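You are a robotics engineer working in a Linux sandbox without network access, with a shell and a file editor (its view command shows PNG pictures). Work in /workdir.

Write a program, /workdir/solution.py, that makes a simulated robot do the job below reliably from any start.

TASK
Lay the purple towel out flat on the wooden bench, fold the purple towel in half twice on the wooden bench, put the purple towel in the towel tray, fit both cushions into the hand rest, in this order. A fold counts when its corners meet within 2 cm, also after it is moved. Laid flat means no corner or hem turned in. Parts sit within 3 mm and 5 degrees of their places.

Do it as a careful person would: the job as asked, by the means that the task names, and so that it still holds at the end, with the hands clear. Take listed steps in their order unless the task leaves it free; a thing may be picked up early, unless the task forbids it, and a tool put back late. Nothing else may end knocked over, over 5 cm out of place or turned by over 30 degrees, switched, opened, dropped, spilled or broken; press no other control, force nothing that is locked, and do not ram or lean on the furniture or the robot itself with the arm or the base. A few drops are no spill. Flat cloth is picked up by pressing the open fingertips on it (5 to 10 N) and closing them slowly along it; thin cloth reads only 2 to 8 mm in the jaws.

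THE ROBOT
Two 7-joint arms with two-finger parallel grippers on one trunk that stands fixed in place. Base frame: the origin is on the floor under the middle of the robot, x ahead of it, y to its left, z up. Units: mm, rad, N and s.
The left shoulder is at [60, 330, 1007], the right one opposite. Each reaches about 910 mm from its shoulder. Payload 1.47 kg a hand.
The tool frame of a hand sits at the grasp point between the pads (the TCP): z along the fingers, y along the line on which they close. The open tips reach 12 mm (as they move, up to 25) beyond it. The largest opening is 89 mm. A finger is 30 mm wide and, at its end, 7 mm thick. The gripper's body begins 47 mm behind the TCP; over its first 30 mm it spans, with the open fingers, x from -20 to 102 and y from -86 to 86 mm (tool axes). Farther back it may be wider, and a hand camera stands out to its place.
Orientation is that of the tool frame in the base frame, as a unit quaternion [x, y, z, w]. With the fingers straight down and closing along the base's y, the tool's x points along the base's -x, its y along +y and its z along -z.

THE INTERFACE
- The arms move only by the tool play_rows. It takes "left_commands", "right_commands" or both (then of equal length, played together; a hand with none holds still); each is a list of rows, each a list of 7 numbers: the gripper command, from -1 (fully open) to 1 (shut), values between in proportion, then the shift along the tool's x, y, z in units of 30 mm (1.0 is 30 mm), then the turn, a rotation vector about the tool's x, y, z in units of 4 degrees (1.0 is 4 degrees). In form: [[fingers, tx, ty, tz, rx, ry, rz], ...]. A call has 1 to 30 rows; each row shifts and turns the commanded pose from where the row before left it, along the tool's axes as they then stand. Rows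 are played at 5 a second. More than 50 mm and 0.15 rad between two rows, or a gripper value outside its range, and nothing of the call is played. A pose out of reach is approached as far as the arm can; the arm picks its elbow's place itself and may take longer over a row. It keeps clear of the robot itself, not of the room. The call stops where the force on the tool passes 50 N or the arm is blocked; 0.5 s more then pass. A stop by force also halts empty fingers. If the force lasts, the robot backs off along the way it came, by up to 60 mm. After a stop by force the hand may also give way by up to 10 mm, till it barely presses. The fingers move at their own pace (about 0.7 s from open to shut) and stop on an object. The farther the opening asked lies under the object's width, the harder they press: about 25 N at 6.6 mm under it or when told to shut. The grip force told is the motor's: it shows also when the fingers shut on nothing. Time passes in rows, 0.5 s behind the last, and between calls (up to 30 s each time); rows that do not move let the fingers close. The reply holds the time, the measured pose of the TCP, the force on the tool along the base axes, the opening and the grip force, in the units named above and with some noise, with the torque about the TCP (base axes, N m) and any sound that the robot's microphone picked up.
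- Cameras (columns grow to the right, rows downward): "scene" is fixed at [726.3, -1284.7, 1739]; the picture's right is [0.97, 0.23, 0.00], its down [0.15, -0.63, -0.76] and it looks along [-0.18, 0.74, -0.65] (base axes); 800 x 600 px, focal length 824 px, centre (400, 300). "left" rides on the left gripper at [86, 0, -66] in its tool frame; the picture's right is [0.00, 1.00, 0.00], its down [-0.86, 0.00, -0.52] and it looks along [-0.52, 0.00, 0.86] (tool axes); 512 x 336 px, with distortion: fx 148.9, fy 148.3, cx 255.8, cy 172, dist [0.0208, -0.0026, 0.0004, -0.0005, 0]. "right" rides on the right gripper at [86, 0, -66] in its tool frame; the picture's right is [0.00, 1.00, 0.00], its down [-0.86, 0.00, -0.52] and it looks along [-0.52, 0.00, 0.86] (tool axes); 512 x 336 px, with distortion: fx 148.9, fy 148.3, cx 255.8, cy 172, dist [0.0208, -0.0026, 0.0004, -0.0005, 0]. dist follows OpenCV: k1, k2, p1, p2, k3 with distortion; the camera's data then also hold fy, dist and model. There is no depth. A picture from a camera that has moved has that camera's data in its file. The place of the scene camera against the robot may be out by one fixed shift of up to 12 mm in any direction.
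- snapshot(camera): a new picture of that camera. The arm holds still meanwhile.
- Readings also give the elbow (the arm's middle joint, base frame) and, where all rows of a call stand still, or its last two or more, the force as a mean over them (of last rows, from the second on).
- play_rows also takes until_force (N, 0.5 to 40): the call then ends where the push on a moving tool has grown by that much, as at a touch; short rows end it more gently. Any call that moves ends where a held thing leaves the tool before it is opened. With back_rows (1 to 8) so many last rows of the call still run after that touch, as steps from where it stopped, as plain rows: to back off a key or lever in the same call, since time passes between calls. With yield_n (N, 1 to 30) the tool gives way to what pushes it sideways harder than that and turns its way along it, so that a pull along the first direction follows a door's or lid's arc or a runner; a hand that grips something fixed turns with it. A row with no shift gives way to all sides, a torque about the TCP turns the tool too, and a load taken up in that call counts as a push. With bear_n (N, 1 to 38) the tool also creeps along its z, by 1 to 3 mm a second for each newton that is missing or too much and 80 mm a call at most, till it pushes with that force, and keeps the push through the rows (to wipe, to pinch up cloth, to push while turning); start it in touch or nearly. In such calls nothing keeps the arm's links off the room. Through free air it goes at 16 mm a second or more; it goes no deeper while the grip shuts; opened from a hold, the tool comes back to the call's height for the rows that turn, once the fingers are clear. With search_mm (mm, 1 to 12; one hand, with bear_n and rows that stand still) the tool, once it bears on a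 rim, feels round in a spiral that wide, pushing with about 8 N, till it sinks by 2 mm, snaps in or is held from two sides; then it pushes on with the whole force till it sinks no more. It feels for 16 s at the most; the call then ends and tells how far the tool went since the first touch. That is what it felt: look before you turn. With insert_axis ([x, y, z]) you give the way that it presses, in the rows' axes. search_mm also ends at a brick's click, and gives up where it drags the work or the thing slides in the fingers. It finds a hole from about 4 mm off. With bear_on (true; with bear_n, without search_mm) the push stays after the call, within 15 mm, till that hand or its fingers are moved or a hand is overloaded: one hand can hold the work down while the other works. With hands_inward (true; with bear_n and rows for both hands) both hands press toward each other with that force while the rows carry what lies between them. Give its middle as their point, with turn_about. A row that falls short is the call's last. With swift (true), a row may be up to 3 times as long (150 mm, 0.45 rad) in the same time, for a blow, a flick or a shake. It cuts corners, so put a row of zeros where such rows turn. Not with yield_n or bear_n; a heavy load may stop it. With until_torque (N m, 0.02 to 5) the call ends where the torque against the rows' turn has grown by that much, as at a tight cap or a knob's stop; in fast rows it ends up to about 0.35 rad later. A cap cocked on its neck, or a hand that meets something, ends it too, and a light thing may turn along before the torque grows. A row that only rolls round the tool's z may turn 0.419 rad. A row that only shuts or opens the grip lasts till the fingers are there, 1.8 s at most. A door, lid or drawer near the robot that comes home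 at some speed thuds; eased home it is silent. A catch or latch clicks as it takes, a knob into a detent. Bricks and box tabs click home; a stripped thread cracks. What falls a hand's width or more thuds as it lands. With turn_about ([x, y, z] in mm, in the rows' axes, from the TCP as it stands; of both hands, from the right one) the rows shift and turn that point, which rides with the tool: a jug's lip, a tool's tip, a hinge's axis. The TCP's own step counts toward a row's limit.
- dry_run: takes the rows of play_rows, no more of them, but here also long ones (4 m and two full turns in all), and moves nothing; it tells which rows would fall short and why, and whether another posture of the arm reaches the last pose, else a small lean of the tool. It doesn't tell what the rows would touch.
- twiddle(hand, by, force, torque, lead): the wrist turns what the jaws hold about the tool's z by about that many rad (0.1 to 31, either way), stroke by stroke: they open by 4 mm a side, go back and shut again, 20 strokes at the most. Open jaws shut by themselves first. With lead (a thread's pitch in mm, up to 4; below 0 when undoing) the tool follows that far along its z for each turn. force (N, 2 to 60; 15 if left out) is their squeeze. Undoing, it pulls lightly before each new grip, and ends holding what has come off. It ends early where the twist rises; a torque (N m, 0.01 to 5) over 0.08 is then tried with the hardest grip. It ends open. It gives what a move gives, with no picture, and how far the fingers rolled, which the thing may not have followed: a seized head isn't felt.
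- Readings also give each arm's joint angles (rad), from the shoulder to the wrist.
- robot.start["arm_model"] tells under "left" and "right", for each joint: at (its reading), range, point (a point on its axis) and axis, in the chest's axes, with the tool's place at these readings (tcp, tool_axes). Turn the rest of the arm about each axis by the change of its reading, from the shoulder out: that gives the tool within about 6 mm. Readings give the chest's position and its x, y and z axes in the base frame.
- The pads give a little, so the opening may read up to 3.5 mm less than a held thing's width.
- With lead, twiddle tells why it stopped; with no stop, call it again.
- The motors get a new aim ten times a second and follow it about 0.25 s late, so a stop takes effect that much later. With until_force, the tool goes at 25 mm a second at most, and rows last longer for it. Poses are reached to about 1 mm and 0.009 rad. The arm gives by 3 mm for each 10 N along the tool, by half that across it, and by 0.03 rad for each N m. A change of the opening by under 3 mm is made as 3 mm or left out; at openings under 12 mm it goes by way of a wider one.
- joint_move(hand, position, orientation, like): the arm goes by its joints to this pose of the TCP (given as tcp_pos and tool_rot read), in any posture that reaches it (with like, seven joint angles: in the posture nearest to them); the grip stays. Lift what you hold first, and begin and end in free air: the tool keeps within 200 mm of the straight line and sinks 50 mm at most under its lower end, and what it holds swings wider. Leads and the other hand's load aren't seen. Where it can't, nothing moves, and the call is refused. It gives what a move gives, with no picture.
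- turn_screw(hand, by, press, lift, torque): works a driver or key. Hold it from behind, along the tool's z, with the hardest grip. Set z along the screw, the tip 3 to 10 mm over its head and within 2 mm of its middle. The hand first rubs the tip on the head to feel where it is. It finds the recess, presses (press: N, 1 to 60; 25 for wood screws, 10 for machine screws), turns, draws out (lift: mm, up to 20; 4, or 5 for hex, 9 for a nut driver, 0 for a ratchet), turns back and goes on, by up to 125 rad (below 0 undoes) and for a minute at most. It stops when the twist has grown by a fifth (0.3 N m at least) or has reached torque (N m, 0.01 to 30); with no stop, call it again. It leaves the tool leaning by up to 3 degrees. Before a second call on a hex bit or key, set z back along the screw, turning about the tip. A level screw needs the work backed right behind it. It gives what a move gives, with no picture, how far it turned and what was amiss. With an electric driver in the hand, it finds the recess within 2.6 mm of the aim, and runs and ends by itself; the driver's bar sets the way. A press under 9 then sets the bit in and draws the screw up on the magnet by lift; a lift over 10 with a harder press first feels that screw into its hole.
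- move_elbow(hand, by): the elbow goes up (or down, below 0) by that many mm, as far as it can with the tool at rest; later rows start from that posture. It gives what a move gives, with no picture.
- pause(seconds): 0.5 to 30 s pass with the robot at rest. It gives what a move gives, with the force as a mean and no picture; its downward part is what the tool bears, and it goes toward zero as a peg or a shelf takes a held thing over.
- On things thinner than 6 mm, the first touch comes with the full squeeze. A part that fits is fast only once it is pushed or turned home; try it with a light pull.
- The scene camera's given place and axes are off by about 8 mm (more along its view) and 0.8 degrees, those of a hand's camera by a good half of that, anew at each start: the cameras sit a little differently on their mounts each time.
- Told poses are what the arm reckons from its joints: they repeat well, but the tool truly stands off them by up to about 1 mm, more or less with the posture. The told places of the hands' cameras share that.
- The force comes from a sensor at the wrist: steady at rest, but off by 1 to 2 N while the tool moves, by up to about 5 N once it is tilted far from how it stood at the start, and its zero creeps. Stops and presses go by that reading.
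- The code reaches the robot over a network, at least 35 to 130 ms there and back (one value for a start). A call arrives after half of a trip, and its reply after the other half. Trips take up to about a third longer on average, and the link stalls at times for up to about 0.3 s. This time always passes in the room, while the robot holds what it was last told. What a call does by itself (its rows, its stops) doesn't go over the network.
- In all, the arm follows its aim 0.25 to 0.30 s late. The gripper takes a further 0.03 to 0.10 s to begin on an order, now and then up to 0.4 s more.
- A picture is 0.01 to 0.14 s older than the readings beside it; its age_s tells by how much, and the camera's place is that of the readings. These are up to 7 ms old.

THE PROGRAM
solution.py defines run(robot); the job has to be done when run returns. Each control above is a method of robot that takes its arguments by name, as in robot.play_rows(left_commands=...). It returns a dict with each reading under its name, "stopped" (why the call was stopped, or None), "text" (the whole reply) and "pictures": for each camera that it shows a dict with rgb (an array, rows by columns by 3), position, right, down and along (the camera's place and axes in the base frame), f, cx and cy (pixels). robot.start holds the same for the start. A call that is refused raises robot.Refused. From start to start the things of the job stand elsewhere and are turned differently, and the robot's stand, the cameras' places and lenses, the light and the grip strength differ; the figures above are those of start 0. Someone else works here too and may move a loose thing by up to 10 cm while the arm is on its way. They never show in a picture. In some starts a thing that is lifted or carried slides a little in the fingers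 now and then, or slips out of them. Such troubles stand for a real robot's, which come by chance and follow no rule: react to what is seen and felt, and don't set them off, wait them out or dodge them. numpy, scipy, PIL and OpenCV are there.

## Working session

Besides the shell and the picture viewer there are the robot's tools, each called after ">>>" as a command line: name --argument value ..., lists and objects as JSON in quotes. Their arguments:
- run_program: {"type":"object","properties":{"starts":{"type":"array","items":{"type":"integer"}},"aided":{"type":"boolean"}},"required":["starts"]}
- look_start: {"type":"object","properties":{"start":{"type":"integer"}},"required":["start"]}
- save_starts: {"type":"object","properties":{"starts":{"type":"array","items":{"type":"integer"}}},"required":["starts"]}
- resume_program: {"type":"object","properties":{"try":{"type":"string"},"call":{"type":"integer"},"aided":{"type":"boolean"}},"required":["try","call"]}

Start 0 reads:
time_s: 0.0
left_tcp_pos: [388.8, 46.9, 1075.5]
left_tool_rot: [-0.001, 1.0, 0.0, 0.0]
left_contact_force: [0.0, 0.0, 0.0]
left_wrist_torque: [0.0, 0.0, 0.0]
left_gripper_width: 88.7
left_gripper_force: 0.2
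left_joint angles: [0.586, -0.154, 0.113, 1.895, 0.017, 1.398, -2.445]
left_elbow: [62.0, 321.0, 1305.0]
right_tcp_pos: [274.1, -668.4, 1087.3]
right_tool_rot: [0.0, 1.0, 0.001, 0.0]
right_contact_force: [0.0, 0.0, 0.0]
right_wrist_torque: [0.0, 0.0, 0.0]
right_gripper_width: 88.7
right_gripper_force: 0.1
right_joint angles: [-0.466, -0.297, -0.456, 1.965, -0.129, 1.445, 2.253]
right_elbow: [13.2, -332.1, 1301.1]
chest position: [0.1, 0.1, 1007.1]
chest axes: [[1.0, 0.0004, 0.0], [-0.0004, 1.0, 0.0], [0.0, 0.0, 1.0]]
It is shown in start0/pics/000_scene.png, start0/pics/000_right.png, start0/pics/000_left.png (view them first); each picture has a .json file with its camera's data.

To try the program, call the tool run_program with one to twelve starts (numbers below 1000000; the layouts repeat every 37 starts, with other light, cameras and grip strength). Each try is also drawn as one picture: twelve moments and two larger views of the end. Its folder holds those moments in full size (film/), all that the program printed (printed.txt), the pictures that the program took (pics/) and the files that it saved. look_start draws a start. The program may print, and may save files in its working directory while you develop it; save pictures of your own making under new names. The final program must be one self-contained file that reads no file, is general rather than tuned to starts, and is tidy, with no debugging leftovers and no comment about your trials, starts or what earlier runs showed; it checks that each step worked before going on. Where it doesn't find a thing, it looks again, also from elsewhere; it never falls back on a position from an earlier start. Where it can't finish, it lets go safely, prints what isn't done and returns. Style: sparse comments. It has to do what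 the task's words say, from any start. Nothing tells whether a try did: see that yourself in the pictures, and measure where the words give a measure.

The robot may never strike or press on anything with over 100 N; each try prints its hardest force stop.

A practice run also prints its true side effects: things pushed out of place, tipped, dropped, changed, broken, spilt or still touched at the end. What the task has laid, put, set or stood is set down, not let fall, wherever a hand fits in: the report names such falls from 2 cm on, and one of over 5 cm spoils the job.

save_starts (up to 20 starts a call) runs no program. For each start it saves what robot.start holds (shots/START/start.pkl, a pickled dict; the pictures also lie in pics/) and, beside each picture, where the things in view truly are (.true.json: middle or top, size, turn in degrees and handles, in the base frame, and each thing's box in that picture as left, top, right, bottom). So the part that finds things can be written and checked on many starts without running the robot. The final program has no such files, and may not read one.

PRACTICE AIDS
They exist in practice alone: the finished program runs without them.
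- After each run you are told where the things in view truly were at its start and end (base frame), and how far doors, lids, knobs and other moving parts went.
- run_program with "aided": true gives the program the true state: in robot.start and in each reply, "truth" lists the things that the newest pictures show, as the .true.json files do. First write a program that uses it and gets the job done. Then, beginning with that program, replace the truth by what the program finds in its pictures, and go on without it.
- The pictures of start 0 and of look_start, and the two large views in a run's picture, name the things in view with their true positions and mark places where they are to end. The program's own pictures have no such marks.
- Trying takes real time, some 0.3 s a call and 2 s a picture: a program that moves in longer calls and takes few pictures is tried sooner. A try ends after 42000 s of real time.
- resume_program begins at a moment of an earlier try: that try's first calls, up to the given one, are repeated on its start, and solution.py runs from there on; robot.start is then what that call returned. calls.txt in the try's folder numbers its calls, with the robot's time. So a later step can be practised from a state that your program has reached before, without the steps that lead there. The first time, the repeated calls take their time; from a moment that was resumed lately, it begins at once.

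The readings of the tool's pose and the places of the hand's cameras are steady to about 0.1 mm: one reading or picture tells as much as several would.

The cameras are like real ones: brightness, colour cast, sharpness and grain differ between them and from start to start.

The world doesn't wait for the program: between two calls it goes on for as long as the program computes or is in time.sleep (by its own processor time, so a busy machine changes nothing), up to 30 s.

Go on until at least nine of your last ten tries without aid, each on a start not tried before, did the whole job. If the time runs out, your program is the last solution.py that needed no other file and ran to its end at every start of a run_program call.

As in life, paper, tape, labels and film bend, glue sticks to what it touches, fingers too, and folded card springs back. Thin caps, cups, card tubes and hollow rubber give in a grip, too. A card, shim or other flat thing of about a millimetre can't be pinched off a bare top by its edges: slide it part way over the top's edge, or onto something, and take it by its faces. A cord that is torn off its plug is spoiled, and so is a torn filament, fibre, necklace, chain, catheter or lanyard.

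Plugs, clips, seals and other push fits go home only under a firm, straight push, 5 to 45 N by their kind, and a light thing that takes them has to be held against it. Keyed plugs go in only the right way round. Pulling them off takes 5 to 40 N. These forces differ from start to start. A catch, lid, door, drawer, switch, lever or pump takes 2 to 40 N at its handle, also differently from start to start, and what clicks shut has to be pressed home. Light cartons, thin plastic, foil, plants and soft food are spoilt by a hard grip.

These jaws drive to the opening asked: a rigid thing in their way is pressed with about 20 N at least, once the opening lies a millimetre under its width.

```bash
cd /workdir; ls -laR . | head -50; cat start0/pics/*.json; nproc; free -g; python3 -V; python3 -c "import numpy, scipy, cv2, PIL; print(numpy.__version__, scipy.__version__, cv2.__version__, PIL.__version__)"; pip list 2>/dev/null
```

```text
.:
total 16
drwxr-xr-x  4 agent agent 4096 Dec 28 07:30 .
drwxr-xr-x 22 root  root  4096 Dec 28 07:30 ..
drwxr-xr-x  2 agent agent 4096 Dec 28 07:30 pics
drwxr-xr-x  3 agent agent 4096 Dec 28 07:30 start0

./pics:
total 8
drwxr-xr-x 2 agent agent 4096 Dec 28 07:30 .
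drwxr-xr-x 4 agent agent 4096 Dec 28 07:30 ..

./start0:
total 12
drwxr-xr-x 3 agent agent 4096 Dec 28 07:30 .
drwxr-xr-x 4 agent agent 4096 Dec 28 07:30 ..
drwxr-xr-x 2 agent agent 4096 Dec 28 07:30 pics

./start0/pics:
total 960
drwxr-xr-x 2 agent agent   4096 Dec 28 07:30 .
drwxr-xr-x 3 agent agent   4096 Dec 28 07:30 ..
-rw-r--r-- 1 agent agent    272 Jan  1  1970 000_left.json
-rw-r--r-- 1 agent agent 202885 Jan  1  1970 000_left.png
-rw-r--r-- 1 agent agent    273 Jan  1  1970 000_right.json
-rw-r--r-- 1 agent agent 208739 Jan  1  1970 000_right.png
-rw-r--r-- 1 agent agent    197 Jan  1  1970 000_scene.json
-rw-r--r-- 1 agent agent 547268 Jan  1  1970 000_scene.png
{"position": [302.6, 46.7, 1142.6], "right": [-0.0011, 1.0, -0.0004], "down": [0.8556, 0.0012, 0.5176], "along": [0.5176, 0.0002, -0.8556], "f": 148.9, "cx": 255.8, "cy": 172.0, "fy": 148.3, "dist": [0.0208, -0.0026, 0.0004, -0.0005, 0], "model": "radial", "age_s": 0.025}{"position": [188.2, -668.1, 1153.9], "right": [-0.0006, 1.0, 0.0006], "down": [0.8556, 0.0003, 0.5176], "along": [0.5176, 0.0007, -0.8556], "f": 148.9, "cx": 255.8, "cy": 172.0, "fy": 148.3, "dist": [0.0208, -0.0026, 0.0004, -0.0005, 0], "model": "radial", "age_s": 0.044}{"position": [726.3, -1284.7, 1739.0], "right": [0.9731, 0.2306, 0.0], "down": [0.1495, -0.6308, -0.7614], "along": [-0.1756, 0.7409, -0.6482], "f": 824.2, "cx": 400.0, "cy": 300.0, "age_s": 0.086}2
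               total        used        free      shared  buff/cache   available
Mem:               3           0           3           0           0           3
Swap:              0           0           0
Python 3.13.15
2.3.5 1.16.1 4.12.0 12.3.0
```

View /workdir/start0/pics/000_scene.png

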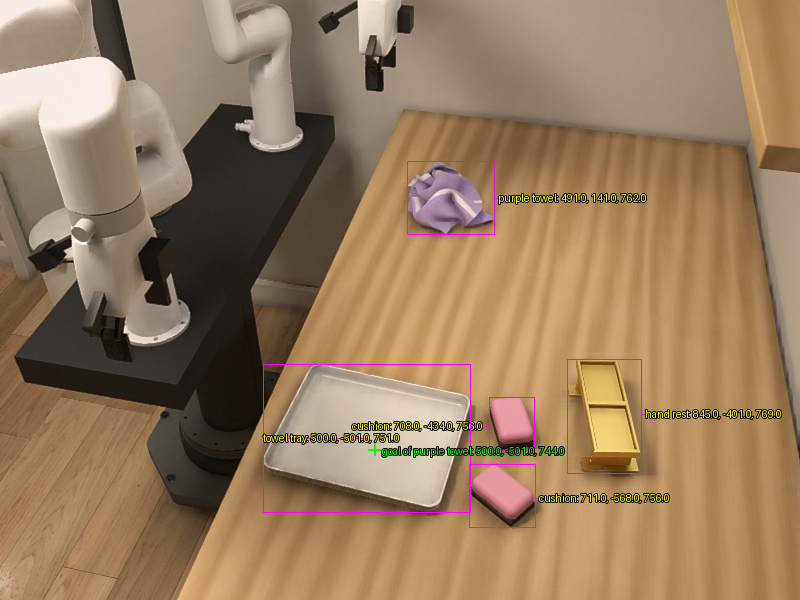

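View /workdir/start0/pics/000_left.png

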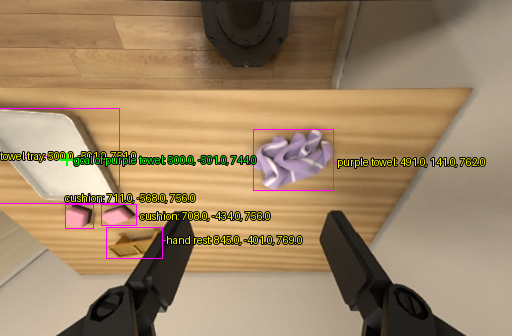

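View /workdir/start0/pics/000_right.png

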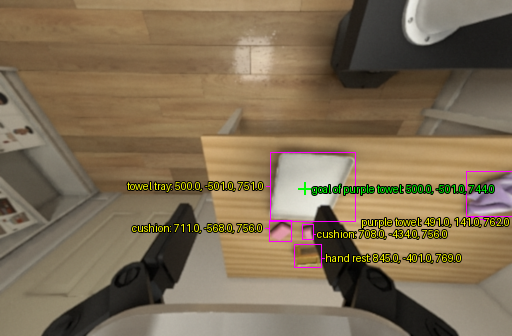

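>>> save_starts --starts '[0,1,2,3,4,5,6,7,8,9,10,11,12,13,14,15,16,17,18,19]'

```text
shots/0: start.pkl, pics/000_scene.true.json, pics/000_right.true.json, pics/000_left.true.json
shots/1: start.pkl, pics/000_scene.true.json, pics/000_right.true.json, pics/000_left.true.json
shots/2: start.pkl, pics/000_scene.true.json, pics/000_right.true.json, pics/000_left.true.json
shots/3: start.pkl, pics/000_scene.true.json, pics/000_right.true.json, pics/000_left.true.json
shots/4: start.pkl, pics/000_scene.true.json, pics/000_right.true.json, pics/000_left.true.json
shots/5: start.pkl, pics/000_scene.true.json, pics/000_right.true.json, pics/000_left.true.json
shots/6: start.pkl, pics/000_scene.true.json, pics/000_right.true.json, pics/000_left.true.json
shots/7: start.pkl, pics/000_scene.true.json, pics/000_right.true.json, pics/000_left.true.json
shots/8: start.pkl, pics/000_scene.true.json, pics/000_right.true.json, pics/000_left.true.json
shots/9: start.pkl, pics/000_scene.true.json, pics/000_right.true.json, pics/000_left.true.json
shots/10: start.pkl, pics/000_scene.true.json, pics/000_right.true.json, pics/000_left.true.json
shots/11: start.pkl, pics/000_scene.true.json, pics/000_right.true.json, pics/000_left.true.json
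shots/12: start.pkl, pics/000_scene.true.json, pics/000_right.true.json, pics/000_left.true.json
shots/13: start.pkl, pics/000_scene.true.json, pics/000_right.true.json, pics/000_left.true.json
shots/14: start.pkl, pics/000_scene.true.json, pics/000_right.true.json, pics/000_left.true.json
shots/15: start.pkl, pics/000_scene.true.json, pics/000_right.true.json, pics/000_left.true.json
shots/16: start.pkl, pics/000_scene.true.json, pics/000_right.true.json, pics/000_left.true.json
shots/17: start.pkl, pics/000_scene.true.json, pics/000_right.true.json, pics/000_left.true.json
shots/18: start.pkl, pics/000_scene.true.json, pics/000_right.true.json, pics/000_left.true.json
shots/19: start.pkl, pics/000_scene.true.json, pics/000_right.true.json, pics/000_left.true.json
```

```bash
cd /workdir; ls shots/0 shots/0/pics; cat shots/0/pics/000_scene.true.json; echo; python3 -c "
import pickle
d=pickle.load(open('shots/0/start.pkl','rb'))
for k,v in d.items():
    if k=='pictures':
        for c,p in v.items(): print(c,{a:(b if a!='rgb' else b.shape) for a,b in p.items()})
    else: print(k,v)
"
```

```text
shots/0:
pics
start.pkl

shots/0/pics:
000_left.json
000_left.png
000_left.true.json
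000_right.json
000_right.png
000_right.true.json
000_scene.json
000_scene.png
000_scene.true.json
{"time_s": 0.0, "things": [{"name": "purple towel", "centre": [491.0, 141.0, 762.0], "corners": [[407.0, 194.0, 743.0], [479.0, 48.0, 759.0], [607.0, 109.0, 743.0], [512.0, 242.0, 760.0]], "top_z": 807.0, "own_corners": [[407.0, 194.0, 743.0], [494.0, 86.0, 743.0], [607.0, 109.0, 743.0], [438.0, 219.0, 755.0]], "lies_open": 0.26, "box": [407, 161, 494, 234]}, {"name": "wooden bench", "top": [730.0, -145.0, 740.0], "size": [1350.0, 800.0], "yaw": 90.0}, {"name": "mani tray", "top": [500.0, -501.0, 744.0], "size": [208.0, 258.0], "yaw": -94.0}, {"name": "hand rest", "centre": [845.0, -401.0, 769.0], "size": [188.0, 84.0, 58.0], "yaw": -79.0, "tilt": 0, "foot_top_z": [740.0, 798.0], "box": [567, 359, 641, 473]}, {"name": "cushion", "centre": [708.0, -434.0, 756.0], "size": [81.0, 53.0, 33.0], "yaw": -70.0, "tilt": 0, "foot_top_z": [740.0, 773.0], "box": [489, 397, 534, 450]}, {"name": "cushion", "centre": [711.0, -568.0, 756.0], "size": [81.0, 53.0, 33.0], "yaw": -34.0, "tilt": 0, "foot_top_z": [740.0, 773.0], "box": [469, 464, 535, 527]}, {"name": "towel tray", "centre": [500.0, -501.0, 751.0], "size": [220.0, 270.0, 22.0], "yaw": -94.0, "tilt": 0, "foot_top_z": [740.0, 762.0], "box": [263, 364, 470, 512]}]}
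stopped None
text time_s: 0.0
left_tcp_pos: [388.8, 46.9, 1075.5]
left_tool_rot: [-0.001, 1.0, 0.0, 0.0]
left_contact_force: [0.0, 0.0, 0.0]
left_wrist_torque: [0.0, 0.0, 0.0]
left_gripper_width: 88.7
left_gripper_force: 0.2
left_joint angles: [0.586, -0.154, 0.113, 1.895, 0.017, 1.398, -2.445]
left_elbow: [62.0, 321.0, 1305.0]
right_tcp_pos: [274.1, -668.4, 1087.3]
right_tool_rot: [0.0, 1.0, 0.001, 0.0]
right_contact_force: [0.0, 0.0, 0.0]
right_wrist_torque: [0.0, 0.0, 0.0]
right_gripper_width: 88.7
right_gripper_force: 0.1
right_joint angles: [-0.466, -0.297, -0.456, 1.965, -0.129, 1.445, 2.253]
right_elbow: [13.2, -332.1, 1301.1]
chest position: [0.1, 0.1, 1007.1]
chest axes: [[1.0, 0.0004, 0.0], [-0.0004, 1.0, 0.0], [0.0, 0.0, 1.0]]
time_s 0.0
left_tcp_pos [388.8, 46.9, 1075.5]
left_tool_rot [-0.001, 1.0, 0.0, 0.0]
left_contact_force [0.0, 0.0, 0.0]
left_wrist_torque [0.0, 0.0, 0.0]
left_gripper_width 88.7
left_gripper_force 0.2
left_joint angles [0.586, -0.154, 0.113, 1.895, 0.017, 1.398, -2.445]
left_elbow [62.0, 321.0, 1305.0]
right_tcp_pos [274.1, -668.4, 1087.3]
right_tool_rot [0.0, 1.0, 0.001, 0.0]
right_contact_force [0.0, 0.0, 0.0]
right_wrist_torque [0.0, 0.0, 0.0]
right_gripper_width 88.7
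right_gripper_force 0.1
right_joint angles [-0.466, -0.297, -0.456, 1.965, -0.129, 1.445, 2.253]
right_elbow [13.2, -332.1, 1301.1]
chest position [0.1, 0.1, 1007.1]
chest axes [[1.0, 0.0004, 0.0], [-0.0004, 1.0, 0.0], [0.0, 0.0, 1.0]]
scene {'position': array([  726.3, -1284.7,  1739. ]), 'right': array([0.9731, 0.2306, 0.    ]), 'down': array([ 0.1495, -0.6308, -0.7614]), 'along': array([-0.1756,  0.7409, -0.6482]), 'f': 824.2, 'cx': 400.0, 'cy': 300.0, 'age_s': 0.086, 'rgb': (600, 800, 3)}
right {'position': array([ 188.2, -668.1, 1153.9]), 'right': array([-6.e-04,  1.e+00,  6.e-04]), 'down': array([8.556e-01, 3.000e-04, 5.176e-01]), 'along': array([ 5.176e-01,  7.000e-04, -8.556e-01]), 'f': 148.9, 'cx': 255.8, 'cy': 172.0, 'fy': 148.3, 'dist': array([ 0.0208, -0.0026,  0.0004, -0.0005,  0.    ]), 'model': 'radial', 'age_s': 0.044, 'rgb': (336, 512, 3)}
left {'position': array([ 302.6,   46.7, 1142.6]), 'right': array([-1.1e-03,  1.0e+00, -4.0e-04]), 'down': array([0.8556, 0.0012, 0.5176]), 'along': array([ 5.176e-01,  2.000e-04, -8.556e-01]), 'f': 148.9, 'cx': 255.8, 'cy': 172.0, 'fy': 148.3, 'dist': array([ 0.0208, -0.0026,  0.0004, -0.0005,  0.    ]), 'model': 'radial', 'age_s': 0.025, 'rgb': (336, 512, 3)}
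arm_model {'left': {'at': [0.5873, -0.15411, 0.11292, 1.89595, 0.01745, 1.39888, -2.44503], 'range': [[-3.05433, 3.05433], [-2.02458, 2.05949], [-3.05433, 3.05433], [-0.05236, 3.15905], [-3.05433, 3.05433], [-1.65806, 3.10669], [-3.05433, 3.05433]], 'point': [[60.0, 330.0, 0.0], [60.0, 330.0, 0.0], [22.5, 354.9, 289.5], [62.2, 321.4, 297.5], [330.5, 95.6, 315.3], [330.5, 95.6, 315.3], [388.8, 46.9, 218.3]], 'axis': [[0.0, 0.0, -1.0], [0.5541, 0.8325, 0.0], [0.1278, -0.0851, -0.9881], [0.6433, 0.7654, 0.0173], [-0.7562, 0.6316, 0.171], [0.6411, 0.7675, 0.0002], [-0.0002, -0.0001, 1.0]], 'slides': [False, False, False, False, False, False, False], 'tcp': [388.8, 46.9, 68.5], 'tool_axes': [[-1.0, -0.0007, -0.0002], [-0.0007, 1.0, 0.0001], [0.0002, 0.0001, -1.0]]}, 'right': {'at': [-0.46548, -0.29688, -0.45623, 1.96576, -0.12985, 1.44583, 2.25339], 'range': [[-3.05433, 3.05433], [-2.02458, 2.05949], [-3.05433, 3.05433], [-0.05236, 3.15905], [-3.05433, 3.05433], [-1.65806, 3.10669], [-3.05433, 3.05433]], 'point': [[60.0, -330.0, 0.0], [60.0, -330.0, 0.0], [-16.6, -291.5, 280.2], [13.3, -332.4, 294.0], [226.0, -609.8, 327.2], [226.0, -609.8, 327.2], [274.0, -668.7, 230.2]], 'axis': [[0.0, 0.0, 1.0], [0.4488, 0.8936, 0.0], [-0.2615, 0.1313, 0.9562], [0.7793, 0.6132, 0.1289], [0.6262, -0.7695, -0.1254], [0.7757, 0.6312, 0.0005], [-0.0002, 0.001, -1.0]], 'slides': [False, False, False, False, False, False, False], 'tcp': [274.0, -668.5, 80.4], 'tool_axes': [[-1.0, -0.0004, 0.0002], [-0.0004, 1.0, 0.001], [-0.0002, 0.001, -1.0]]}}
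```

>>> save_starts --starts '[20,21,22,23,24,25,26,27,28,29,30,31,32,33,34,35,36]'

```text
shots/20: start.pkl, pics/000_scene.true.json, pics/000_right.true.json, pics/000_left.true.json
shots/21: start.pkl, pics/000_scene.true.json, pics/000_right.true.json, pics/000_left.true.json
shots/22: start.pkl, pics/000_scene.true.json, pics/000_right.true.json, pics/000_left.true.json
shots/23: start.pkl, pics/000_scene.true.json, pics/000_right.true.json, pics/000_left.true.json
shots/24: start.pkl, pics/000_scene.true.json, pics/000_right.true.json, pics/000_left.true.json
shots/25: start.pkl, pics/000_scene.true.json, pics/000_right.true.json, pics/000_left.true.json
shots/26: start.pkl, pics/000_scene.true.json, pics/000_right.true.json, pics/000_left.true.json
shots/27: start.pkl, pics/000_scene.true.json, pics/000_right.true.json, pics/000_left.true.json
shots/28: start.pkl, pics/000_scene.true.json, pics/000_right.true.json, pics/000_left.true.json
shots/29: start.pkl, pics/000_scene.true.json, pics/000_right.true.json, pics/000_left.true.json
shots/30: start.pkl, pics/000_scene.true.json, pics/000_right.true.json, pics/000_left.true.json
shots/31: start.pkl, pics/000_scene.true.json, pics/000_right.true.json, pics/000_left.true.json
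shots/32: start.pkl, pics/000_scene.true.json, pics/000_right.true.json, pics/000_left.true.json
shots/33: start.pkl, pics/000_scene.true.json, pics/000_right.true.json, pics/000_left.true.json
shots/34: start.pkl, pics/000_scene.true.json, pics/000_right.true.json, pics/000_left.true.json
shots/35: start.pkl, pics/000_scene.true.json, pics/000_right.true.json, pics/000_left.true.json
shots/36: start.pkl, pics/000_scene.true.json, pics/000_right.true.json, pics/000_left.true.json
```

```bash
cd /workdir; mkdir -p dev view; cat > dev/mont.py <<'E'
import sys
from PIL import Image, ImageDraw
def mont(files,out,cols,w=None,labels=None):
    ims=[Image.open(f).convert('RGB') if isinstance(f,str) else f for f in files]
    if w: ims=[i.resize((w,int(i.height*w/i.width)),Image.LANCZOS) for i in ims]
    W=max(i.width for i in ims);H=max(i.height for i in ims)
    rows=(len(ims)+cols-1)//cols
    M=Image.new('RGB',(W*cols,H*rows))
    for k,i in enumerate(ims):
        i=i.copy()
        d=ImageDraw.Draw(i); d.text((3,3),labels[k] if labels else (files[k][-30:] if isinstance(files[k],str) else str(k)),fill=(255,0,0))
        M.paste(i,((k%cols)*W,(k//cols)*H))
    M.save(out)
if __name__=='__main__':
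    mont(sys.argv[4:],sys.argv[1],int(sys.argv[2]),int(sys.argv[3]) or None)
E
python3 dev/mont.py view/a.png 4 480 $(for i in $(seq 0 11); do echo shots/$i/pics/000_scene.png; done)
python3 dev/mont.py view/b.png 4 480 $(for i in $(seq 12 23); do echo shots/$i/pics/000_scene.png; done)
python3 dev/mont.py view/c.png 4 480 $(for i in $(seq 24 36); do echo shots/$i/pics/000_scene.png; done)
python3 - <<'E'
import json,pickle
for s in range(37):
    t=json.load(open(f'shots/{s}/pics/000_scene.true.json'))['things']
    d=pickle.load(open(f'shots/{s}/start.pkl','rb'))
    print(s,d['pictures']['scene']['position'],d['pictures']['scene']['f'],d['left_tcp_pos'],d['right_tcp_pos'],d['chest position'])
    for o in t: print('    ',o['name'],o.get('centre',o.get('top')),o.get('size'),o.get('yaw'),o.get('lies_open',''),o.get('own_corners',''))
E
```

```text
0 [  726.3 -1284.7  1739. ] 824.2 [388.8, 46.9, 1075.5] [274.1, -668.4, 1087.3] [0.1, 0.1, 1007.1]
     purple towel [491.0, 141.0, 762.0] None None 0.26 [[407.0, 194.0, 743.0], [494.0, 86.0, 743.0], [607.0, 109.0, 743.0], [438.0, 219.0, 755.0]]
     wooden bench [730.0, -145.0, 740.0] [1350.0, 800.0] 90.0  
     mani tray [500.0, -501.0, 744.0] [208.0, 258.0] -94.0  
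     hand rest [845.0, -401.0, 769.0] [188.0, 84.0, 58.0] -79.0  
     cushion [708.0, -434.0, 756.0] [81.0, 53.0, 33.0] -70.0  
     cushion [711.0, -568.0, 756.0] [81.0, 53.0, 33.0] -34.0  
     towel tray [500.0, -501.0, 751.0] [220.0, 270.0, 22.0] -94.0  
1 [ 712.6 -926.  1489.2] 586.7 [378.5, 99.5, 1097.0] [299.3, -651.3, 1044.3] [-0.0, 0.1, 1007.0]
     purple towel [413.0, 267.0, 762.0] None None 0.25 [[329.0, 320.0, 743.0], [416.0, 212.0, 743.0], [530.0, 240.0, 745.0], [360.0, 344.0, 752.0]]
     wooden bench [680.0, -95.0, 740.0] [1350.0, 800.0] 90.0  
     mani tray [450.0, -440.0, 744.0] [208.0, 258.0] -90.0  
     hand rest [736.0, -410.0, 769.0] [188.0, 84.0, 58.0] -88.0  
     cushion [633.0, -411.0, 756.0] [81.0, 53.0, 33.0] -85.0  
     cushion [645.0, -542.0, 756.0] [81.0, 53.0, 33.0] 93.0  
     towel tray [450.0, -440.0, 751.0] [220.0, 270.0, 22.0] -90.0  
2 [ 863.9 -726.5 1648.3] 517.4 [439.3, 145.3, 1061.2] [345.4, -611.2, 1105.4] [0.2, 0.0, 1006.6]
     purple towel [420.0, 318.0, 762.0] None None 0.28 [[331.0, 366.0, 743.0], [422.0, 261.0, 743.0], [531.0, 306.0, 743.0], [385.0, 465.0, 744.0]]
     wooden bench [680.0, 5.0, 740.0] [1350.0, 800.0] 90.0  
     mani tray [451.0, -358.0, 744.0] [208.0, 258.0] -92.0  
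     hand rest [789.0, -379.0, 769.0] [188.0, 84.0, 58.0] -10.0  
     cushion [656.0, -258.0, 756.0] [81.0, 53.0, 33.0] -87.0  
     cushion [633.0, -360.0, 756.0] [81.0, 53.0, 33.0] -90.0  
3 [  564.7 -1004.8  1803.1] 689.7 [371.7, 123.1, 1088.0] [434.9, -159.9, 1059.4] [-0.1, 0.1, 1006.9]
     purple towel [473.0, 315.0, 763.0] None None 0.25 [[389.0, 372.0, 743.0], [473.0, 262.0, 743.0], [588.0, 283.0, 743.0], [430.0, 395.0, 749.0]]
     wooden bench [630.0, -45.0, 740.0] [1350.0, 800.0] 90.0  
     mani tray [404.0, -390.0, 744.0] [208.0, 258.0] -93.0  
     hand rest [698.0, -374.0, 769.0] [188.0, 84.0, 58.0] -96.0  
     cushion [597.0, -315.0, 756.0] [81.0, 53.0, 33.0] -84.0  
     cushion [589.0, -460.0, 756.0] [81.0, 53.0, 33.0] -90.0  
     towel tray [404.0, -390.0, 751.0] [220.0, 270.0, 22.0] -93.0  
4 [ 828.2  244.6 1687.9] 634.0 [462.7, 23.7, 1056.9] [433.1, -396.5, 1039.7] [0.2, -0.1, 1007.0]
     purple towel [471.0, 96.0, 762.0] None None 0.29 [[378.0, 136.0, 743.0], [474.0, 37.0, 743.0], [587.0, 61.0, 743.0], [430.0, 242.0, 744.0]]
     wooden bench [680.0, -195.0, 740.0] [1350.0, 800.0] 90.0  
     mani tray [464.0, -558.0, 744.0] [208.0, 258.0] -90.0  
     hand rest [750.0, -472.0, 769.0] [188.0, 84.0, 58.0] -101.0  
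     cushion [645.0, -480.0, 756.0] [81.0, 53.0, 33.0] -90.0  
     cushion [643.0, -588.0, 756.0] [81.0, 53.0, 33.0] -89.0  
     towel tray [464.0, -558.0, 751.0] [220.0, 270.0, 22.0] -90.0  
5 [ 568.5 -882.5 1603. ] 527.0 [385.3, 70.7, 1080.8] [312.1, -641.3, 1095.9] [-0.0, 0.0, 1007.1]
     purple towel [466.0, 211.0, 763.0] None None 0.25 [[390.0, 277.0, 743.0], [458.0, 157.0, 743.0], [575.0, 159.0, 743.0], [430.0, 295.0, 751.0]]
     wooden bench [630.0, -95.0, 740.0] [1350.0, 800.0] 90.0  
     mani tray [399.0, -451.0, 744.0] [208.0, 258.0] -93.0  
     hand rest [722.0, -516.0, 769.0] [188.0, 84.0, 58.0] 95.0  
     cushion [617.0, -421.0, 756.0] [81.0, 53.0, 33.0] -72.0  
     cushion [602.0, -539.0, 756.0] [81.0, 53.0, 33.0] 31.0  
     towel tray [399.0, -451.0, 751.0] [220.0, 270.0, 22.0] -93.0  
6 [ 448.  -913.7 1590. ] 597.6 [437.1, 152.5, 1057.2] [324.8, -630.4, 1108.4] [-0.1, -0.1, 1007.0]
     purple towel [505.0, 283.0, 761.0] None None 0.29 [[425.0, 347.0, 743.0], [492.0, 228.0, 743.0], [610.0, 222.0, 743.0], [519.0, 432.0, 743.0]]
     wooden bench [730.0, -95.0, 740.0] [1350.0, 800.0] 90.0  
     mani tray [504.0, -473.0, 744.0] [208.0, 258.0] -92.0  
     hand rest [846.0, -408.0, 769.0] [188.0, 84.0, 58.0] 37.0  
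     cushion [692.0, -368.0, 756.0] [81.0, 53.0, 33.0] -80.0  
     cushion [693.0, -515.0, 756.0] [81.0, 53.0, 33.0] -84.0  
     towel tray [504.0, -473.0, 751.0] [220.0, 270.0, 22.0] -92.0  
7 [ 445.9 -873.5 1595.8] 667.2 [434.0, 159.5, 1051.0] [322.0, -632.8, 1065.4] [0.1, 0.0, 1007.0]
     purple towel [423.0, 315.0, 762.0] None None 0.29 [[350.0, 386.0, 743.0], [408.0, 260.0, 743.0], [524.0, 248.0, 743.0], [435.0, 466.0, 744.0]]
     wooden bench [680.0, -45.0, 740.0] [1350.0, 800.0] 90.0  
     mani tray [450.0, -390.0, 744.0] [208.0, 258.0] -90.0  
     hand rest [794.0, -465.0, 769.0] [188.0, 84.0, 58.0] -100.0  
     cushion [648.0, -340.0, 756.0] [81.0, 53.0, 33.0] -101.0  
     cushion [658.0, -460.0, 756.0] [81.0, 53.0, 33.0] -90.0  
     towel tray [450.0, -390.0, 751.0] [220.0, 270.0, 22.0] -90.0  
8 [ 842.1 -767.3 1680.7] 515.9 [442.3, 136.2, 1016.6] [310.2, -643.0, 1092.3] [-0.0, -0.1, 1007.1]
     purple towel [506.0, 202.0, 762.0] None None 0.28 [[414.0, 247.0, 743.0], [509.0, 147.0, 743.0], [621.0, 186.0, 745.0], [474.0, 353.0, 744.0]]
     wooden bench [680.0, -95.0, 740.0] [1350.0, 800.0] 90.0  
     mani tray [450.0, -440.0, 744.0] [208.0, 258.0] -90.0  
     hand rest [756.0, -482.0, 769.0] [188.0, 84.0, 58.0] 88.0  
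     cushion [650.0, -383.0, 756.0] [81.0, 53.0, 33.0] 55.0  
     cushion [648.0, -523.0, 756.0] [81.0, 53.0, 33.0] 79.0  
     towel tray [450.0, -440.0, 751.0] [220.0, 270.0, 22.0] -90.0  
9 [  939.6 -1161.1  1698.5] 809.0 [460.8, 41.2, 1011.1] [503.5, -417.9, 1016.0] [-0.0, 0.1, 1006.9]
     purple towel [481.0, 165.0, 761.0] None None 0.29 [[418.0, 242.0, 743.0], [457.0, 109.0, 743.0], [576.0, 89.0, 743.0], [512.0, 314.0, 744.0]]
     wooden bench [730.0, -145.0, 740.0] [1350.0, 800.0] 90.0  
     mani tray [487.0, -515.0, 744.0] [208.0, 258.0] -93.0  
     hand rest [835.0, -424.0, 769.0] [188.0, 84.0, 58.0] -178.0  
     cushion [689.0, -468.0, 756.0] [81.0, 53.0, 33.0] -87.0  
     cushion [698.0, -580.0, 756.0] [81.0, 53.0, 33.0] 22.0  
     towel tray [487.0, -515.0, 751.0] [220.0, 270.0, 22.0] -93.0  
10 [ 815.2 -992.5 1431.2] 554.0 [382.9, 81.6, 1068.0] [262.9, -675.2, 1082.2] [0.0, 0.1, 1007.2]
     purple towel [433.0, 198.0, 763.0] None None 0.25 [[352.0, 258.0, 743.0], [432.0, 145.0, 743.0], [546.0, 176.0, 746.0], [390.0, 277.0, 750.0]]
     wooden bench [680.0, -145.0, 740.0] [1350.0, 800.0] 90.0  
     mani tray [466.0, -504.0, 744.0] [208.0, 258.0] -90.0  
     hand rest [757.0, -530.0, 769.0] [188.0, 84.0, 58.0] -100.0  
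     cushion [653.0, -440.0, 756.0] [81.0, 53.0, 33.0] -87.0  
     cushion [655.0, -569.0, 756.0] [81.0, 53.0, 33.0] -87.0  
     towel tray [466.0, -504.0, 751.0] [220.0, 270.0, 22.0] -90.0  
11 [  564.9 -1068.8  1944.8] 745.2 [458.7, 61.9, 1040.5] [294.7, -655.4, 1091.5] [-0.1, -0.1, 1007.2]
     purple towel [439.0, 193.0, 762.0] None None 0.28 [[368.0, 262.0, 743.0], [425.0, 138.0, 743.0], [544.0, 135.0, 744.0], [440.0, 340.0, 743.0]]
     wooden bench [630.0, -145.0, 740.0] [1350.0, 800.0] 90.0  
     mani tray [403.0, -486.0, 744.0] [208.0, 258.0] -93.0  
     hand rest [744.0, -446.0, 769.0] [188.0, 84.0, 58.0] -132.0  
     cushion [592.0, -412.0, 756.0] [81.0, 53.0, 33.0] -83.0  
     cushion [601.0, -537.0, 756.0] [81.0, 53.0, 33.0] -88.0  
     towel tray [403.0, -486.0, 751.0] [220.0, 270.0, 22.0] -93.0  
12 [  513.6 -1558.5  1921.4] 824.2 [450.6, 107.1, 1015.2] [322.0, -633.3, 1086.9] [-0.1, -0.1, 1007.1]
     purple towel [409.0, 280.0, 763.0] None None 0.25 [[319.0, 326.0, 743.0], [415.0, 227.0, 743.0], [528.0, 258.0, 743.0], [356.0, 355.0, 748.0]]
     wooden bench [630.0, -45.0, 740.0] [1350.0, 800.0] 90.0  
     mani tray [398.0, -410.0, 744.0] [208.0, 258.0] -96.0  
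     hand rest [728.0, -335.0, 769.0] [188.0, 84.0, 58.0] -54.0  
     cushion [595.0, -330.0, 756.0] [81.0, 53.0, 33.0] -90.0  
     cushion [603.0, -497.0, 756.0] [81.0, 53.0, 33.0] -94.0  
     towel tray [398.0, -410.0, 751.0] [220.0, 270.0, 22.0] -96.0  
13 [ 808.4 -791.5 1685.1] 490.7 [372.0, 121.9, 1113.8] [307.4, -644.7, 1096.8] [-0.1, -0.0, 1007.0]
     purple towel [446.0, 253.0, 762.0] None None 0.28 [[379.0, 329.0, 743.0], [426.0, 200.0, 743.0], [539.0, 177.0, 743.0], [456.0, 404.0, 744.0]]
     wooden bench [680.0, -95.0, 740.0] [1350.0, 800.0] 90.0  
     mani tray [438.0, -467.0, 744.0] [208.0, 258.0] -93.0  
     hand rest [787.0, -459.0, 769.0] [188.0, 84.0, 58.0] -45.0  
     cushion [632.0, -360.0, 756.0] [81.0, 53.0, 33.0] -89.0  
     cushion [640.0, -487.0, 756.0] [81.0, 53.0, 33.0] -89.0  
     towel tray [438.0, -467.0, 751.0] [220.0, 270.0, 22.0] -93.0  
14 [ 582.2 -809.5 1612.9] 605.0 [378.5, 99.5, 1107.0] [322.5, -632.9, 1076.8] [-0.0, 0.0, 1006.9]
     purple towel [378.0, 256.0, 762.0] None None 0.28 [[298.0, 318.0, 743.0], [369.0, 201.0, 743.0], [487.0, 198.0, 743.0], [379.0, 408.0, 743.0]]
     wooden bench [630.0, -45.0, 740.0] [1350.0, 800.0] 90.0  
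     mani tray [405.0, -377.0, 744.0] [208.0, 258.0] -85.0  
     hand rest [704.0, -359.0, 769.0] [188.0, 84.0, 58.0] 92.0  
     cushion [597.0, -290.0, 756.0] [81.0, 53.0, 33.0] -93.0  
     cushion [600.0, -450.0, 756.0] [81.0, 53.0, 33.0] -86.0  
     towel tray [405.0, -377.0, 751.0] [220.0, 270.0, 22.0] -85.0  
15 [ 632.  -938.4 1518.3] 506.6 [375.4, 110.1, 1111.5] [313.4, -640.2, 1054.8] [-0.1, -0.1, 1007.0]
     purple towel [414.0, 284.0, 762.0] None None 0.25 [[361.0, 370.0, 743.0], [388.0, 232.0, 743.0], [500.0, 198.0, 743.0], [403.0, 375.0, 752.0]]
     wooden bench [630.0, -145.0, 740.0] [1350.0, 800.0] 90.0  
     mani tray [387.0, -527.0, 744.0] [208.0, 258.0] -91.0  
     hand rest [746.0, -396.0, 769.0] [188.0, 84.0, 58.0] 129.0  
     cushion [586.0, -427.0, 756.0] [81.0, 53.0, 33.0] -103.0  
     cushion [630.0, -599.0, 756.0] [81.0, 53.0, 33.0] -65.0  
     towel tray [387.0, -527.0, 751.0] [220.0, 270.0, 22.0] -91.0  
16 [ 758.5 -916.5 1683.7] 477.5 [388.8, 46.6, 1063.1] [235.2, -690.2, 1046.9] [-0.1, -0.1, 1006.9]
     purple towel [400.0, 134.0, 762.0] None None 0.28 [[333.0, 208.0, 743.0], [382.0, 80.0, 743.0], [503.0, 82.0, 743.0], [409.0, 282.0, 743.0]]
     wooden bench [630.0, -195.0, 740.0] [1350.0, 800.0] 90.0  
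     mani tray [402.0, -545.0, 744.0] [208.0, 258.0] -86.0  
     hand rest [733.0, -640.0, 769.0] [188.0, 84.0, 58.0] 99.0  
     cushion [608.0, -466.0, 756.0] [81.0, 53.0, 33.0] 1.0  
     cushion [614.0, -581.0, 756.0] [81.0, 53.0, 33.0] -93.0  
     towel tray [402.0, -545.0, 751.0] [220.0, 270.0, 22.0] -86.0  
17 [ 468.2 -735.5 1744.1] 485.3 [382.6, 83.3, 1068.1] [311.8, -641.0, 1041.6] [-0.0, 0.1, 1007.0]
     purple towel [458.0, 207.0, 762.0] None None 0.25 [[377.0, 268.0, 743.0], [456.0, 155.0, 743.0], [568.0, 192.0, 743.0], [422.0, 286.0, 756.0]]
     wooden bench [630.0, -145.0, 740.0] [1350.0, 800.0] 90.0  
     mani tray [407.0, -512.0, 744.0] [208.0, 258.0] -95.0  
     hand rest [740.0, -446.0, 769.0] [188.0, 84.0, 58.0] -137.0  
     cushion [595.0, -430.0, 756.0] [81.0, 53.0, 33.0] -90.0  
     cushion [595.0, -550.0, 756.0] [81.0, 53.0, 33.0] -90.0  
     towel tray [407.0, -512.0, 751.0] [220.0, 270.0, 22.0] -95.0  
18 [  842.8 -1038.9  1491.2] 639.3 [455.2, 83.4, 1021.2] [273.0, -669.6, 1119.7] [-0.2, 0.0, 1007.3]
     purple towel [543.0, 135.0, 762.0] None None 0.26 [[498.0, 225.0, 743.0], [513.0, 85.0, 743.0], [622.0, 41.0, 743.0], [543.0, 226.0, 753.0]]
     wooden bench [730.0, -145.0, 740.0] [1350.0, 800.0] 90.0  
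     mani tray [489.0, -534.0, 744.0] [208.0, 258.0] -94.0  
     hand rest [847.0, -435.0, 769.0] [188.0, 84.0, 58.0] 49.0  
     cushion [678.0, -428.0, 756.0] [81.0, 53.0, 33.0] -90.0  
     cushion [683.0, -534.0, 756.0] [81.0, 53.0, 33.0] -89.0  
19 [ 802.8 -844.3 1605.1] 621.3 [436.9, 153.3, 1034.5] [448.3, -669.9, 1060.0] [0.0, 0.0, 1006.9]
     purple towel [443.0, 365.0, 762.0] None None 0.28 [[382.0, 447.0, 743.0], [418.0, 313.0, 743.0], [536.0, 290.0, 745.0], [481.0, 513.0, 743.0]]
     wooden bench [680.0, 5.0, 740.0] [1350.0, 800.0] 90.0  
     mani tray [444.0, -371.0, 744.0] [208.0, 258.0] -90.0  
     hand rest [785.0, -274.0, 769.0] [188.0, 84.0, 58.0] 102.0  
     cushion [678.0, -299.0, 756.0] [81.0, 53.0, 33.0] -84.0  
     cushion [681.0, -445.0, 756.0] [81.0, 53.0, 33.0] 63.0  
     towel tray [444.0, -371.0, 751.0] [220.0, 270.0, 22.0] -90.0  
20 [ 728.6  345.6 1751.8] 609.7 [388.7, 45.6, 1087.0] [240.4, -687.7, 1049.2] [0.0, -0.1, 1007.0]
     purple towel [448.0, 138.0, 762.0] None None 0.25 [[400.0, 226.0, 743.0], [420.0, 87.0, 743.0], [536.0, 58.0, 748.0], [446.0, 228.0, 752.0]]
     wooden bench [680.0, -195.0, 740.0] [1350.0, 800.0] 90.0  
     mani tray [449.0, -532.0, 744.0] [208.0, 258.0] -94.0  
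     hand rest [791.0, -572.0, 769.0] [188.0, 84.0, 58.0] -56.0  
     cushion [638.0, -462.0, 756.0] [81.0, 53.0, 33.0] -91.0  
     cushion [649.0, -565.0, 756.0] [81.0, 53.0, 33.0] -100.0  
     towel tray [449.0, -532.0, 751.0] [220.0, 270.0, 22.0] -94.0  
21 [ 869.2 -920.7 1428. ] 553.6 [491.3, 94.1, 1099.0] [309.3, -643.4, 1014.8] [0.0, 0.0, 1007.1]
     purple towel [428.0, 245.0, 762.0] None None 0.25 [[357.0, 315.0, 743.0], [416.0, 191.0, 743.0], [533.0, 181.0, 743.0], [395.0, 330.0, 748.0]]
     wooden bench [630.0, -95.0, 740.0] [1350.0, 800.0] 90.0  
     mani tray [399.0, -468.0, 744.0] [208.0, 258.0] -81.0  
     hand rest [743.0, -492.0, 769.0] [188.0, 84.0, 58.0] -164.0  
     cushion [622.0, -345.0, 756.0] [81.0, 53.0, 33.0] -54.0  
     cushion [597.0, -520.0, 756.0] [81.0, 53.0, 33.0] -86.0  
     towel tray [399.0, -468.0, 751.0] [220.0, 270.0, 22.0] -81.0  
22 [ 715.5 -933.9 1478. ] 711.6 [367.3, 135.2, 1084.4] [455.8, -661.5, 1058.7] [-0.1, -0.1, 1007.1]
     purple towel [434.0, 335.0, 762.0] None None 0.26 [[378.0, 419.0, 743.0], [409.0, 282.0, 743.0], [523.0, 251.0, 743.0], [425.0, 423.0, 752.0]]
     wooden bench [630.0, 5.0, 740.0] [1350.0, 800.0] 90.0  
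     mani tray [400.0, -340.0, 744.0] [208.0, 258.0] -90.0  
     hand rest [695.0, -340.0, 769.0] [188.0, 84.0, 58.0] -90.0  
     cushion [586.0, -256.0, 756.0] [81.0, 53.0, 33.0] 76.0  
     cushion [592.0, -364.0, 756.0] [81.0, 53.0, 33.0] 72.0  
23 [ 599.  -735.  1767.8] 500.0 [447.0, 118.7, 1040.4] [422.3, -279.0, 1105.5] [0.2, -0.0, 1007.1]
     purple towel [426.0, 240.0, 763.0] None None 0.25 [[365.0, 317.0, 743.0], [407.0, 186.0, 742.0], [525.0, 183.0, 743.0], [408.0, 331.0, 753.0]]
     wooden bench [630.0, -95.0, 740.0] [1350.0, 800.0] 90.0  
     mani tray [398.0, -441.0, 744.0] [208.0, 258.0] -94.0  
     hand rest [721.0, -521.0, 769.0] [188.0, 84.0, 58.0] -95.0  
     cushion [590.0, -345.0, 756.0] [81.0, 53.0, 33.0] -93.0  
     cushion [621.0, -476.0, 756.0] [81.0, 53.0, 33.0] -95.0  
     towel tray [398.0, -441.0, 751.0] [220.0, 270.0, 22.0] -94.0  
24 [  603.4 -1283.2  1657. ] 824.2 [373.9, 115.8, 1078.7] [318.2, -636.4, 1119.7] [0.0, 0.0, 1006.9]
     purple towel [452.0, 279.0, 763.0] None None 0.25 [[380.0, 347.0, 743.0], [443.0, 226.0, 743.0], [558.0, 220.0, 743.0], [422.0, 364.0, 752.0]]
     wooden bench [680.0, -95.0, 740.0] [1350.0, 800.0] 90.0  
     mani tray [455.0, -467.0, 744.0] [208.0, 258.0] -93.0  
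     hand rest [794.0, -458.0, 769.0] [188.0, 84.0, 58.0] -71.0  
     cushion [650.0, -378.0, 756.0] [81.0, 53.0, 33.0] -108.0  
     cushion [671.0, -515.0, 756.0] [81.0, 53.0, 33.0] -108.0  
     towel tray [455.0, -467.0, 751.0] [220.0, 270.0, 22.0] -93.0  
25 [ 575.  -899.9 2067.7] 671.2 [375.3, 111.4, 1081.6] [337.6, -617.9, 1098.2] [0.2, 0.0, 1007.1]
     purple towel [521.0, 302.0, 762.0] None None 0.29 [[451.0, 373.0, 743.0], [503.0, 247.0, 743.0], [623.0, 245.0, 749.0], [531.0, 454.0, 744.0]]
     wooden bench [680.0, -95.0, 740.0] [1350.0, 800.0] 90.0  
     mani tray [459.0, -466.0, 744.0] [208.0, 258.0] -91.0  
     hand rest [780.0, -383.0, 769.0] [188.0, 84.0, 58.0] 72.0  
     cushion [663.0, -371.0, 756.0] [81.0, 53.0, 33.0] -92.0  
     cushion [650.0, -528.0, 756.0] [81.0, 53.0, 33.0] -69.0  
     towel tray [459.0, -466.0, 751.0] [220.0, 270.0, 22.0] -91.0  
26 [ 699.1 -946.7 1519.8] 536.3 [378.2, 102.3, 1073.2] [316.2, -638.2, 1066.8] [0.1, 0.1, 1006.9]
     purple towel [491.0, 193.0, 762.0] None None 0.25 [[408.0, 249.0, 743.0], [491.0, 139.0, 743.0], [605.0, 165.0, 744.0], [443.0, 269.0, 759.0]]
     wooden bench [680.0, -145.0, 740.0] [1350.0, 800.0] 90.0  
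     mani tray [452.0, -517.0, 744.0] [208.0, 258.0] -91.0  
     hand rest [769.0, -447.0, 769.0] [188.0, 84.0, 58.0] -94.0  
     cushion [644.0, -380.0, 756.0] [81.0, 53.0, 33.0] 89.0  
     cushion [664.0, -575.0, 756.0] [81.0, 53.0, 33.0] -77.0  
     towel tray [452.0, -517.0, 751.0] [220.0, 270.0, 22.0] -91.0  
27 [ 802.  -901.3 1993.2] 674.2 [445.0, 128.2, 1033.6] [441.1, -350.6, 1044.7] [0.2, 0.0, 1007.1]
     purple towel [401.0, 227.0, 762.0] None None 0.26 [[353.0, 313.0, 743.0], [374.0, 174.0, 743.0], [492.0, 150.0, 747.0], [394.0, 318.0, 756.0]]
     wooden bench [630.0, -145.0, 740.0] [1350.0, 800.0] 90.0  
     mani tray [410.0, -501.0, 744.0] [208.0, 258.0] -90.0  
     hand rest [700.0, -430.0, 769.0] [188.0, 84.0, 58.0] -88.0  
     cushion [608.0, -419.0, 756.0] [81.0, 53.0, 33.0] -82.0  
     cushion [602.0, -587.0, 756.0] [81.0, 53.0, 33.0] -77.0  
     towel tray [410.0, -501.0, 751.0] [220.0, 270.0, 22.0] -90.0  
28 [ 587.2 -865.  1629.2] 505.2 [380.5, 93.5, 1088.5] [314.9, -639.3, 1119.7] [-0.1, 0.1, 1007.2]
     purple towel [476.0, 199.0, 762.0] None None 0.25 [[392.0, 253.0, 743.0], [479.0, 146.0, 743.0], [592.0, 173.0, 744.0], [424.0, 276.0, 750.0]]
     wooden bench [630.0, -145.0, 740.0] [1350.0, 800.0] 90.0  
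     mani tray [378.0, -513.0, 744.0] [208.0, 258.0] -93.0  
     hand rest [742.0, -401.0, 769.0] [188.0, 84.0, 58.0] -107.0  
     cushion [599.0, -429.0, 756.0] [81.0, 53.0, 33.0] -105.0  
     cushion [610.0, -576.0, 756.0] [81.0, 53.0, 33.0] -52.0  
     towel tray [378.0, -513.0, 751.0] [220.0, 270.0, 22.0] -93.0  
29 [ 806.2 -875.6 1612.6] 521.0 [389.4, 41.1, 1080.6] [413.4, -406.7, 1086.0] [-0.1, 0.2, 1007.1]
     purple towel [388.0, 162.0, 761.0] None None 0.28 [[299.0, 209.0, 743.0], [390.0, 106.0, 743.0], [503.0, 151.0, 743.0], [361.0, 313.0, 743.0]]
     wooden bench [680.0, -195.0, 740.0] [1350.0, 800.0] 90.0  
     mani tray [451.0, -532.0, 744.0] [208.0, 258.0] -85.0  
     hand rest [793.0, -509.0, 769.0] [188.0, 84.0, 58.0] 49.0  
     cushion [646.0, -439.0, 756.0] [81.0, 53.0, 33.0] -84.0  
     cushion [644.0, -642.0, 756.0] [81.0, 53.0, 33.0] -86.0  
     towel tray [451.0, -532.0, 751.0] [220.0, 270.0, 22.0] -85.0  
30 [ 498.8 -839.2 1551.1] 550.5 [474.0, 238.7, 1015.0] [380.3, -571.2, 1104.4] [0.0, 0.1, 1007.0]
     purple towel [411.0, 406.0, 762.0] None None 0.29 [[328.0, 467.0, 743.0], [403.0, 351.0, 743.0], [521.0, 369.0, 745.0], [405.0, 560.0, 744.0]]
     wooden bench [630.0, 5.0, 740.0] [1350.0, 800.0] 90.0  
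     mani tray [398.0, -371.0, 744.0] [208.0, 258.0] -93.0  
     hand rest [704.0, -290.0, 769.0] [188.0, 84.0, 58.0] 78.0  
     cushion [588.0, -241.0, 756.0] [81.0, 53.0, 33.0] -91.0  
     cushion [588.0, -423.0, 756.0] [81.0, 53.0, 33.0] -89.0  
     towel tray [398.0, -371.0, 751.0] [220.0, 270.0, 22.0] -93.0  
31 [ 428.4 -733.8 1743. ] 479.3 [382.7, 82.8, 1114.0] [317.0, -637.2, 1108.7] [-0.0, -0.1, 1007.1]
     purple towel [431.0, 245.0, 762.0] None None 0.28 [[365.0, 317.0, 743.0], [414.0, 191.0, 743.0], [535.0, 182.0, 748.0], [444.0, 394.0, 743.0]]
     wooden bench [630.0, -145.0, 740.0] [1350.0, 800.0] 90.0  
     mani tray [390.0, -513.0, 744.0] [208.0, 258.0] -100.0  
     hand rest [737.0, -399.0, 769.0] [188.0, 84.0, 58.0] 79.0  
     cushion [605.0, -382.0, 756.0] [81.0, 53.0, 33.0] -78.0  
     cushion [621.0, -576.0, 756.0] [81.0, 53.0, 33.0] -63.0  
     towel tray [390.0, -513.0, 751.0] [220.0, 270.0, 22.0] -100.0  
32 [  635.5 -1124.4  1886.9] 722.7 [372.2, 121.4, 1110.7] [307.8, -644.7, 1119.9] [-0.1, -0.1, 1007.0]
     purple towel [445.0, 223.0, 763.0] None None 0.25 [[393.0, 311.0, 743.0], [418.0, 172.0, 743.0], [539.0, 158.0, 746.0], [437.0, 313.0, 751.0]]
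     wooden bench [630.0, -145.0, 740.0] [1350.0, 800.0] 90.0  
     mani tray [400.0, -490.0, 744.0] [208.0, 258.0] -90.0  
     hand rest [736.0, -522.0, 769.0] [188.0, 84.0, 58.0] -9.0  
     cushion [603.0, -383.0, 756.0] [81.0, 53.0, 33.0] 60.0  
     cushion [588.0, -552.0, 756.0] [81.0, 53.0, 33.0] -93.0  
     towel tray [400.0, -490.0, 751.0] [220.0, 270.0, 22.0] -90.0  
33 [ 772.1 -732.3 1752.9] 574.4 [346.5, 182.0, 1119.3] [443.3, -675.2, 989.7] [0.0, 0.0, 1007.1]
     purple towel [500.0, 375.0, 762.0] None None 0.26 [[429.0, 444.0, 743.0], [489.0, 320.0, 743.0], [604.0, 308.0, 743.0], [468.0, 460.0, 748.0]]
     wooden bench [730.0, 5.0, 740.0] [1350.0, 800.0] 90.0  
     mani tray [506.0, -354.0, 744.0] [208.0, 258.0] -92.0  
     hand rest [838.0, -376.0, 769.0] [188.0, 84.0, 58.0] 74.0  
     cushion [725.0, -272.0, 756.0] [81.0, 53.0, 33.0] -95.0  
     cushion [719.0, -387.0, 756.0] [81.0, 53.0, 33.0] -82.0  
     towel tray [506.0, -354.0, 751.0] [220.0, 270.0, 22.0] -92.0  
34 [ 645.9 -841.3 1587.2] 630.4 [407.2, 221.2, 1052.8] [360.5, -594.4, 1075.7] [0.0, -0.0, 1007.1]
     purple towel [449.0, 349.0, 762.0] None None 0.28 [[384.0, 421.0, 743.0], [432.0, 295.0, 743.0], [554.0, 284.0, 746.0], [462.0, 498.0, 743.0]]
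     wooden bench [730.0, 5.0, 740.0] [1350.0, 800.0] 90.0  
     mani tray [485.0, -363.0, 744.0] [208.0, 258.0] -87.0  
     hand rest [838.0, -241.0, 769.0] [188.0, 84.0, 58.0] 43.0  
     cushion [681.0, -250.0, 756.0] [81.0, 53.0, 33.0] -109.0  
     cushion [713.0, -420.0, 756.0] [81.0, 53.0, 33.0] -83.0  
     towel tray [485.0, -363.0, 751.0] [220.0, 270.0, 22.0] -87.0  
35 [ 725.5  393.7 1765.7] 612.5 [383.8, 78.4, 1072.1] [285.9, -661.0, 1091.6] [0.1, 0.0, 1006.9]
     purple towel [380.0, 243.0, 762.0] None None 0.26 [[303.0, 310.0, 743.0], [369.0, 189.0, 743.0], [483.0, 181.0, 743.0], [354.0, 322.0, 757.0]]
     wooden bench [630.0, -95.0, 740.0] [1350.0, 800.0] 90.0  
     mani tray [400.0, -450.0, 744.0] [208.0, 258.0] -88.0  
     hand rest [739.0, -498.0, 769.0] [188.0, 84.0, 58.0] -163.0  
     cushion [605.0, -364.0, 756.0] [81.0, 53.0, 33.0] -84.0  
     cushion [588.0, -482.0, 756.0] [81.0, 53.0, 33.0] -86.0  
     towel tray [400.0, -450.0, 751.0] [220.0, 270.0, 22.0] -88.0  
36 [ 505.  -826.6 1662.3] 594.0 [375.0, 113.4, 1091.2] [309.9, -643.7, 1079.0] [-0.0, 0.1, 1007.0]
     purple towel [432.0, 226.0, 762.0] None None 0.29 [[356.0, 294.0, 743.0], [418.0, 171.0, 743.0], [534.0, 162.0, 743.0], [443.0, 381.0, 744.0]]
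     wooden bench [630.0, -95.0, 740.0] [1350.0, 800.0] 90.0  
     mani tray [378.0, -459.0, 744.0] [208.0, 258.0] -87.0  
     hand rest [746.0, -357.0, 769.0] [188.0, 84.0, 58.0] -89.0  
     cushion [600.0, -341.0, 756.0] [81.0, 53.0, 33.0] -58.0  
     cushion [626.0, -548.0, 756.0] [81.0, 53.0, 33.0] 12.0  
     towel tray [378.0, -459.0, 751.0] [220.0, 270.0, 22.0] -87.0  
```

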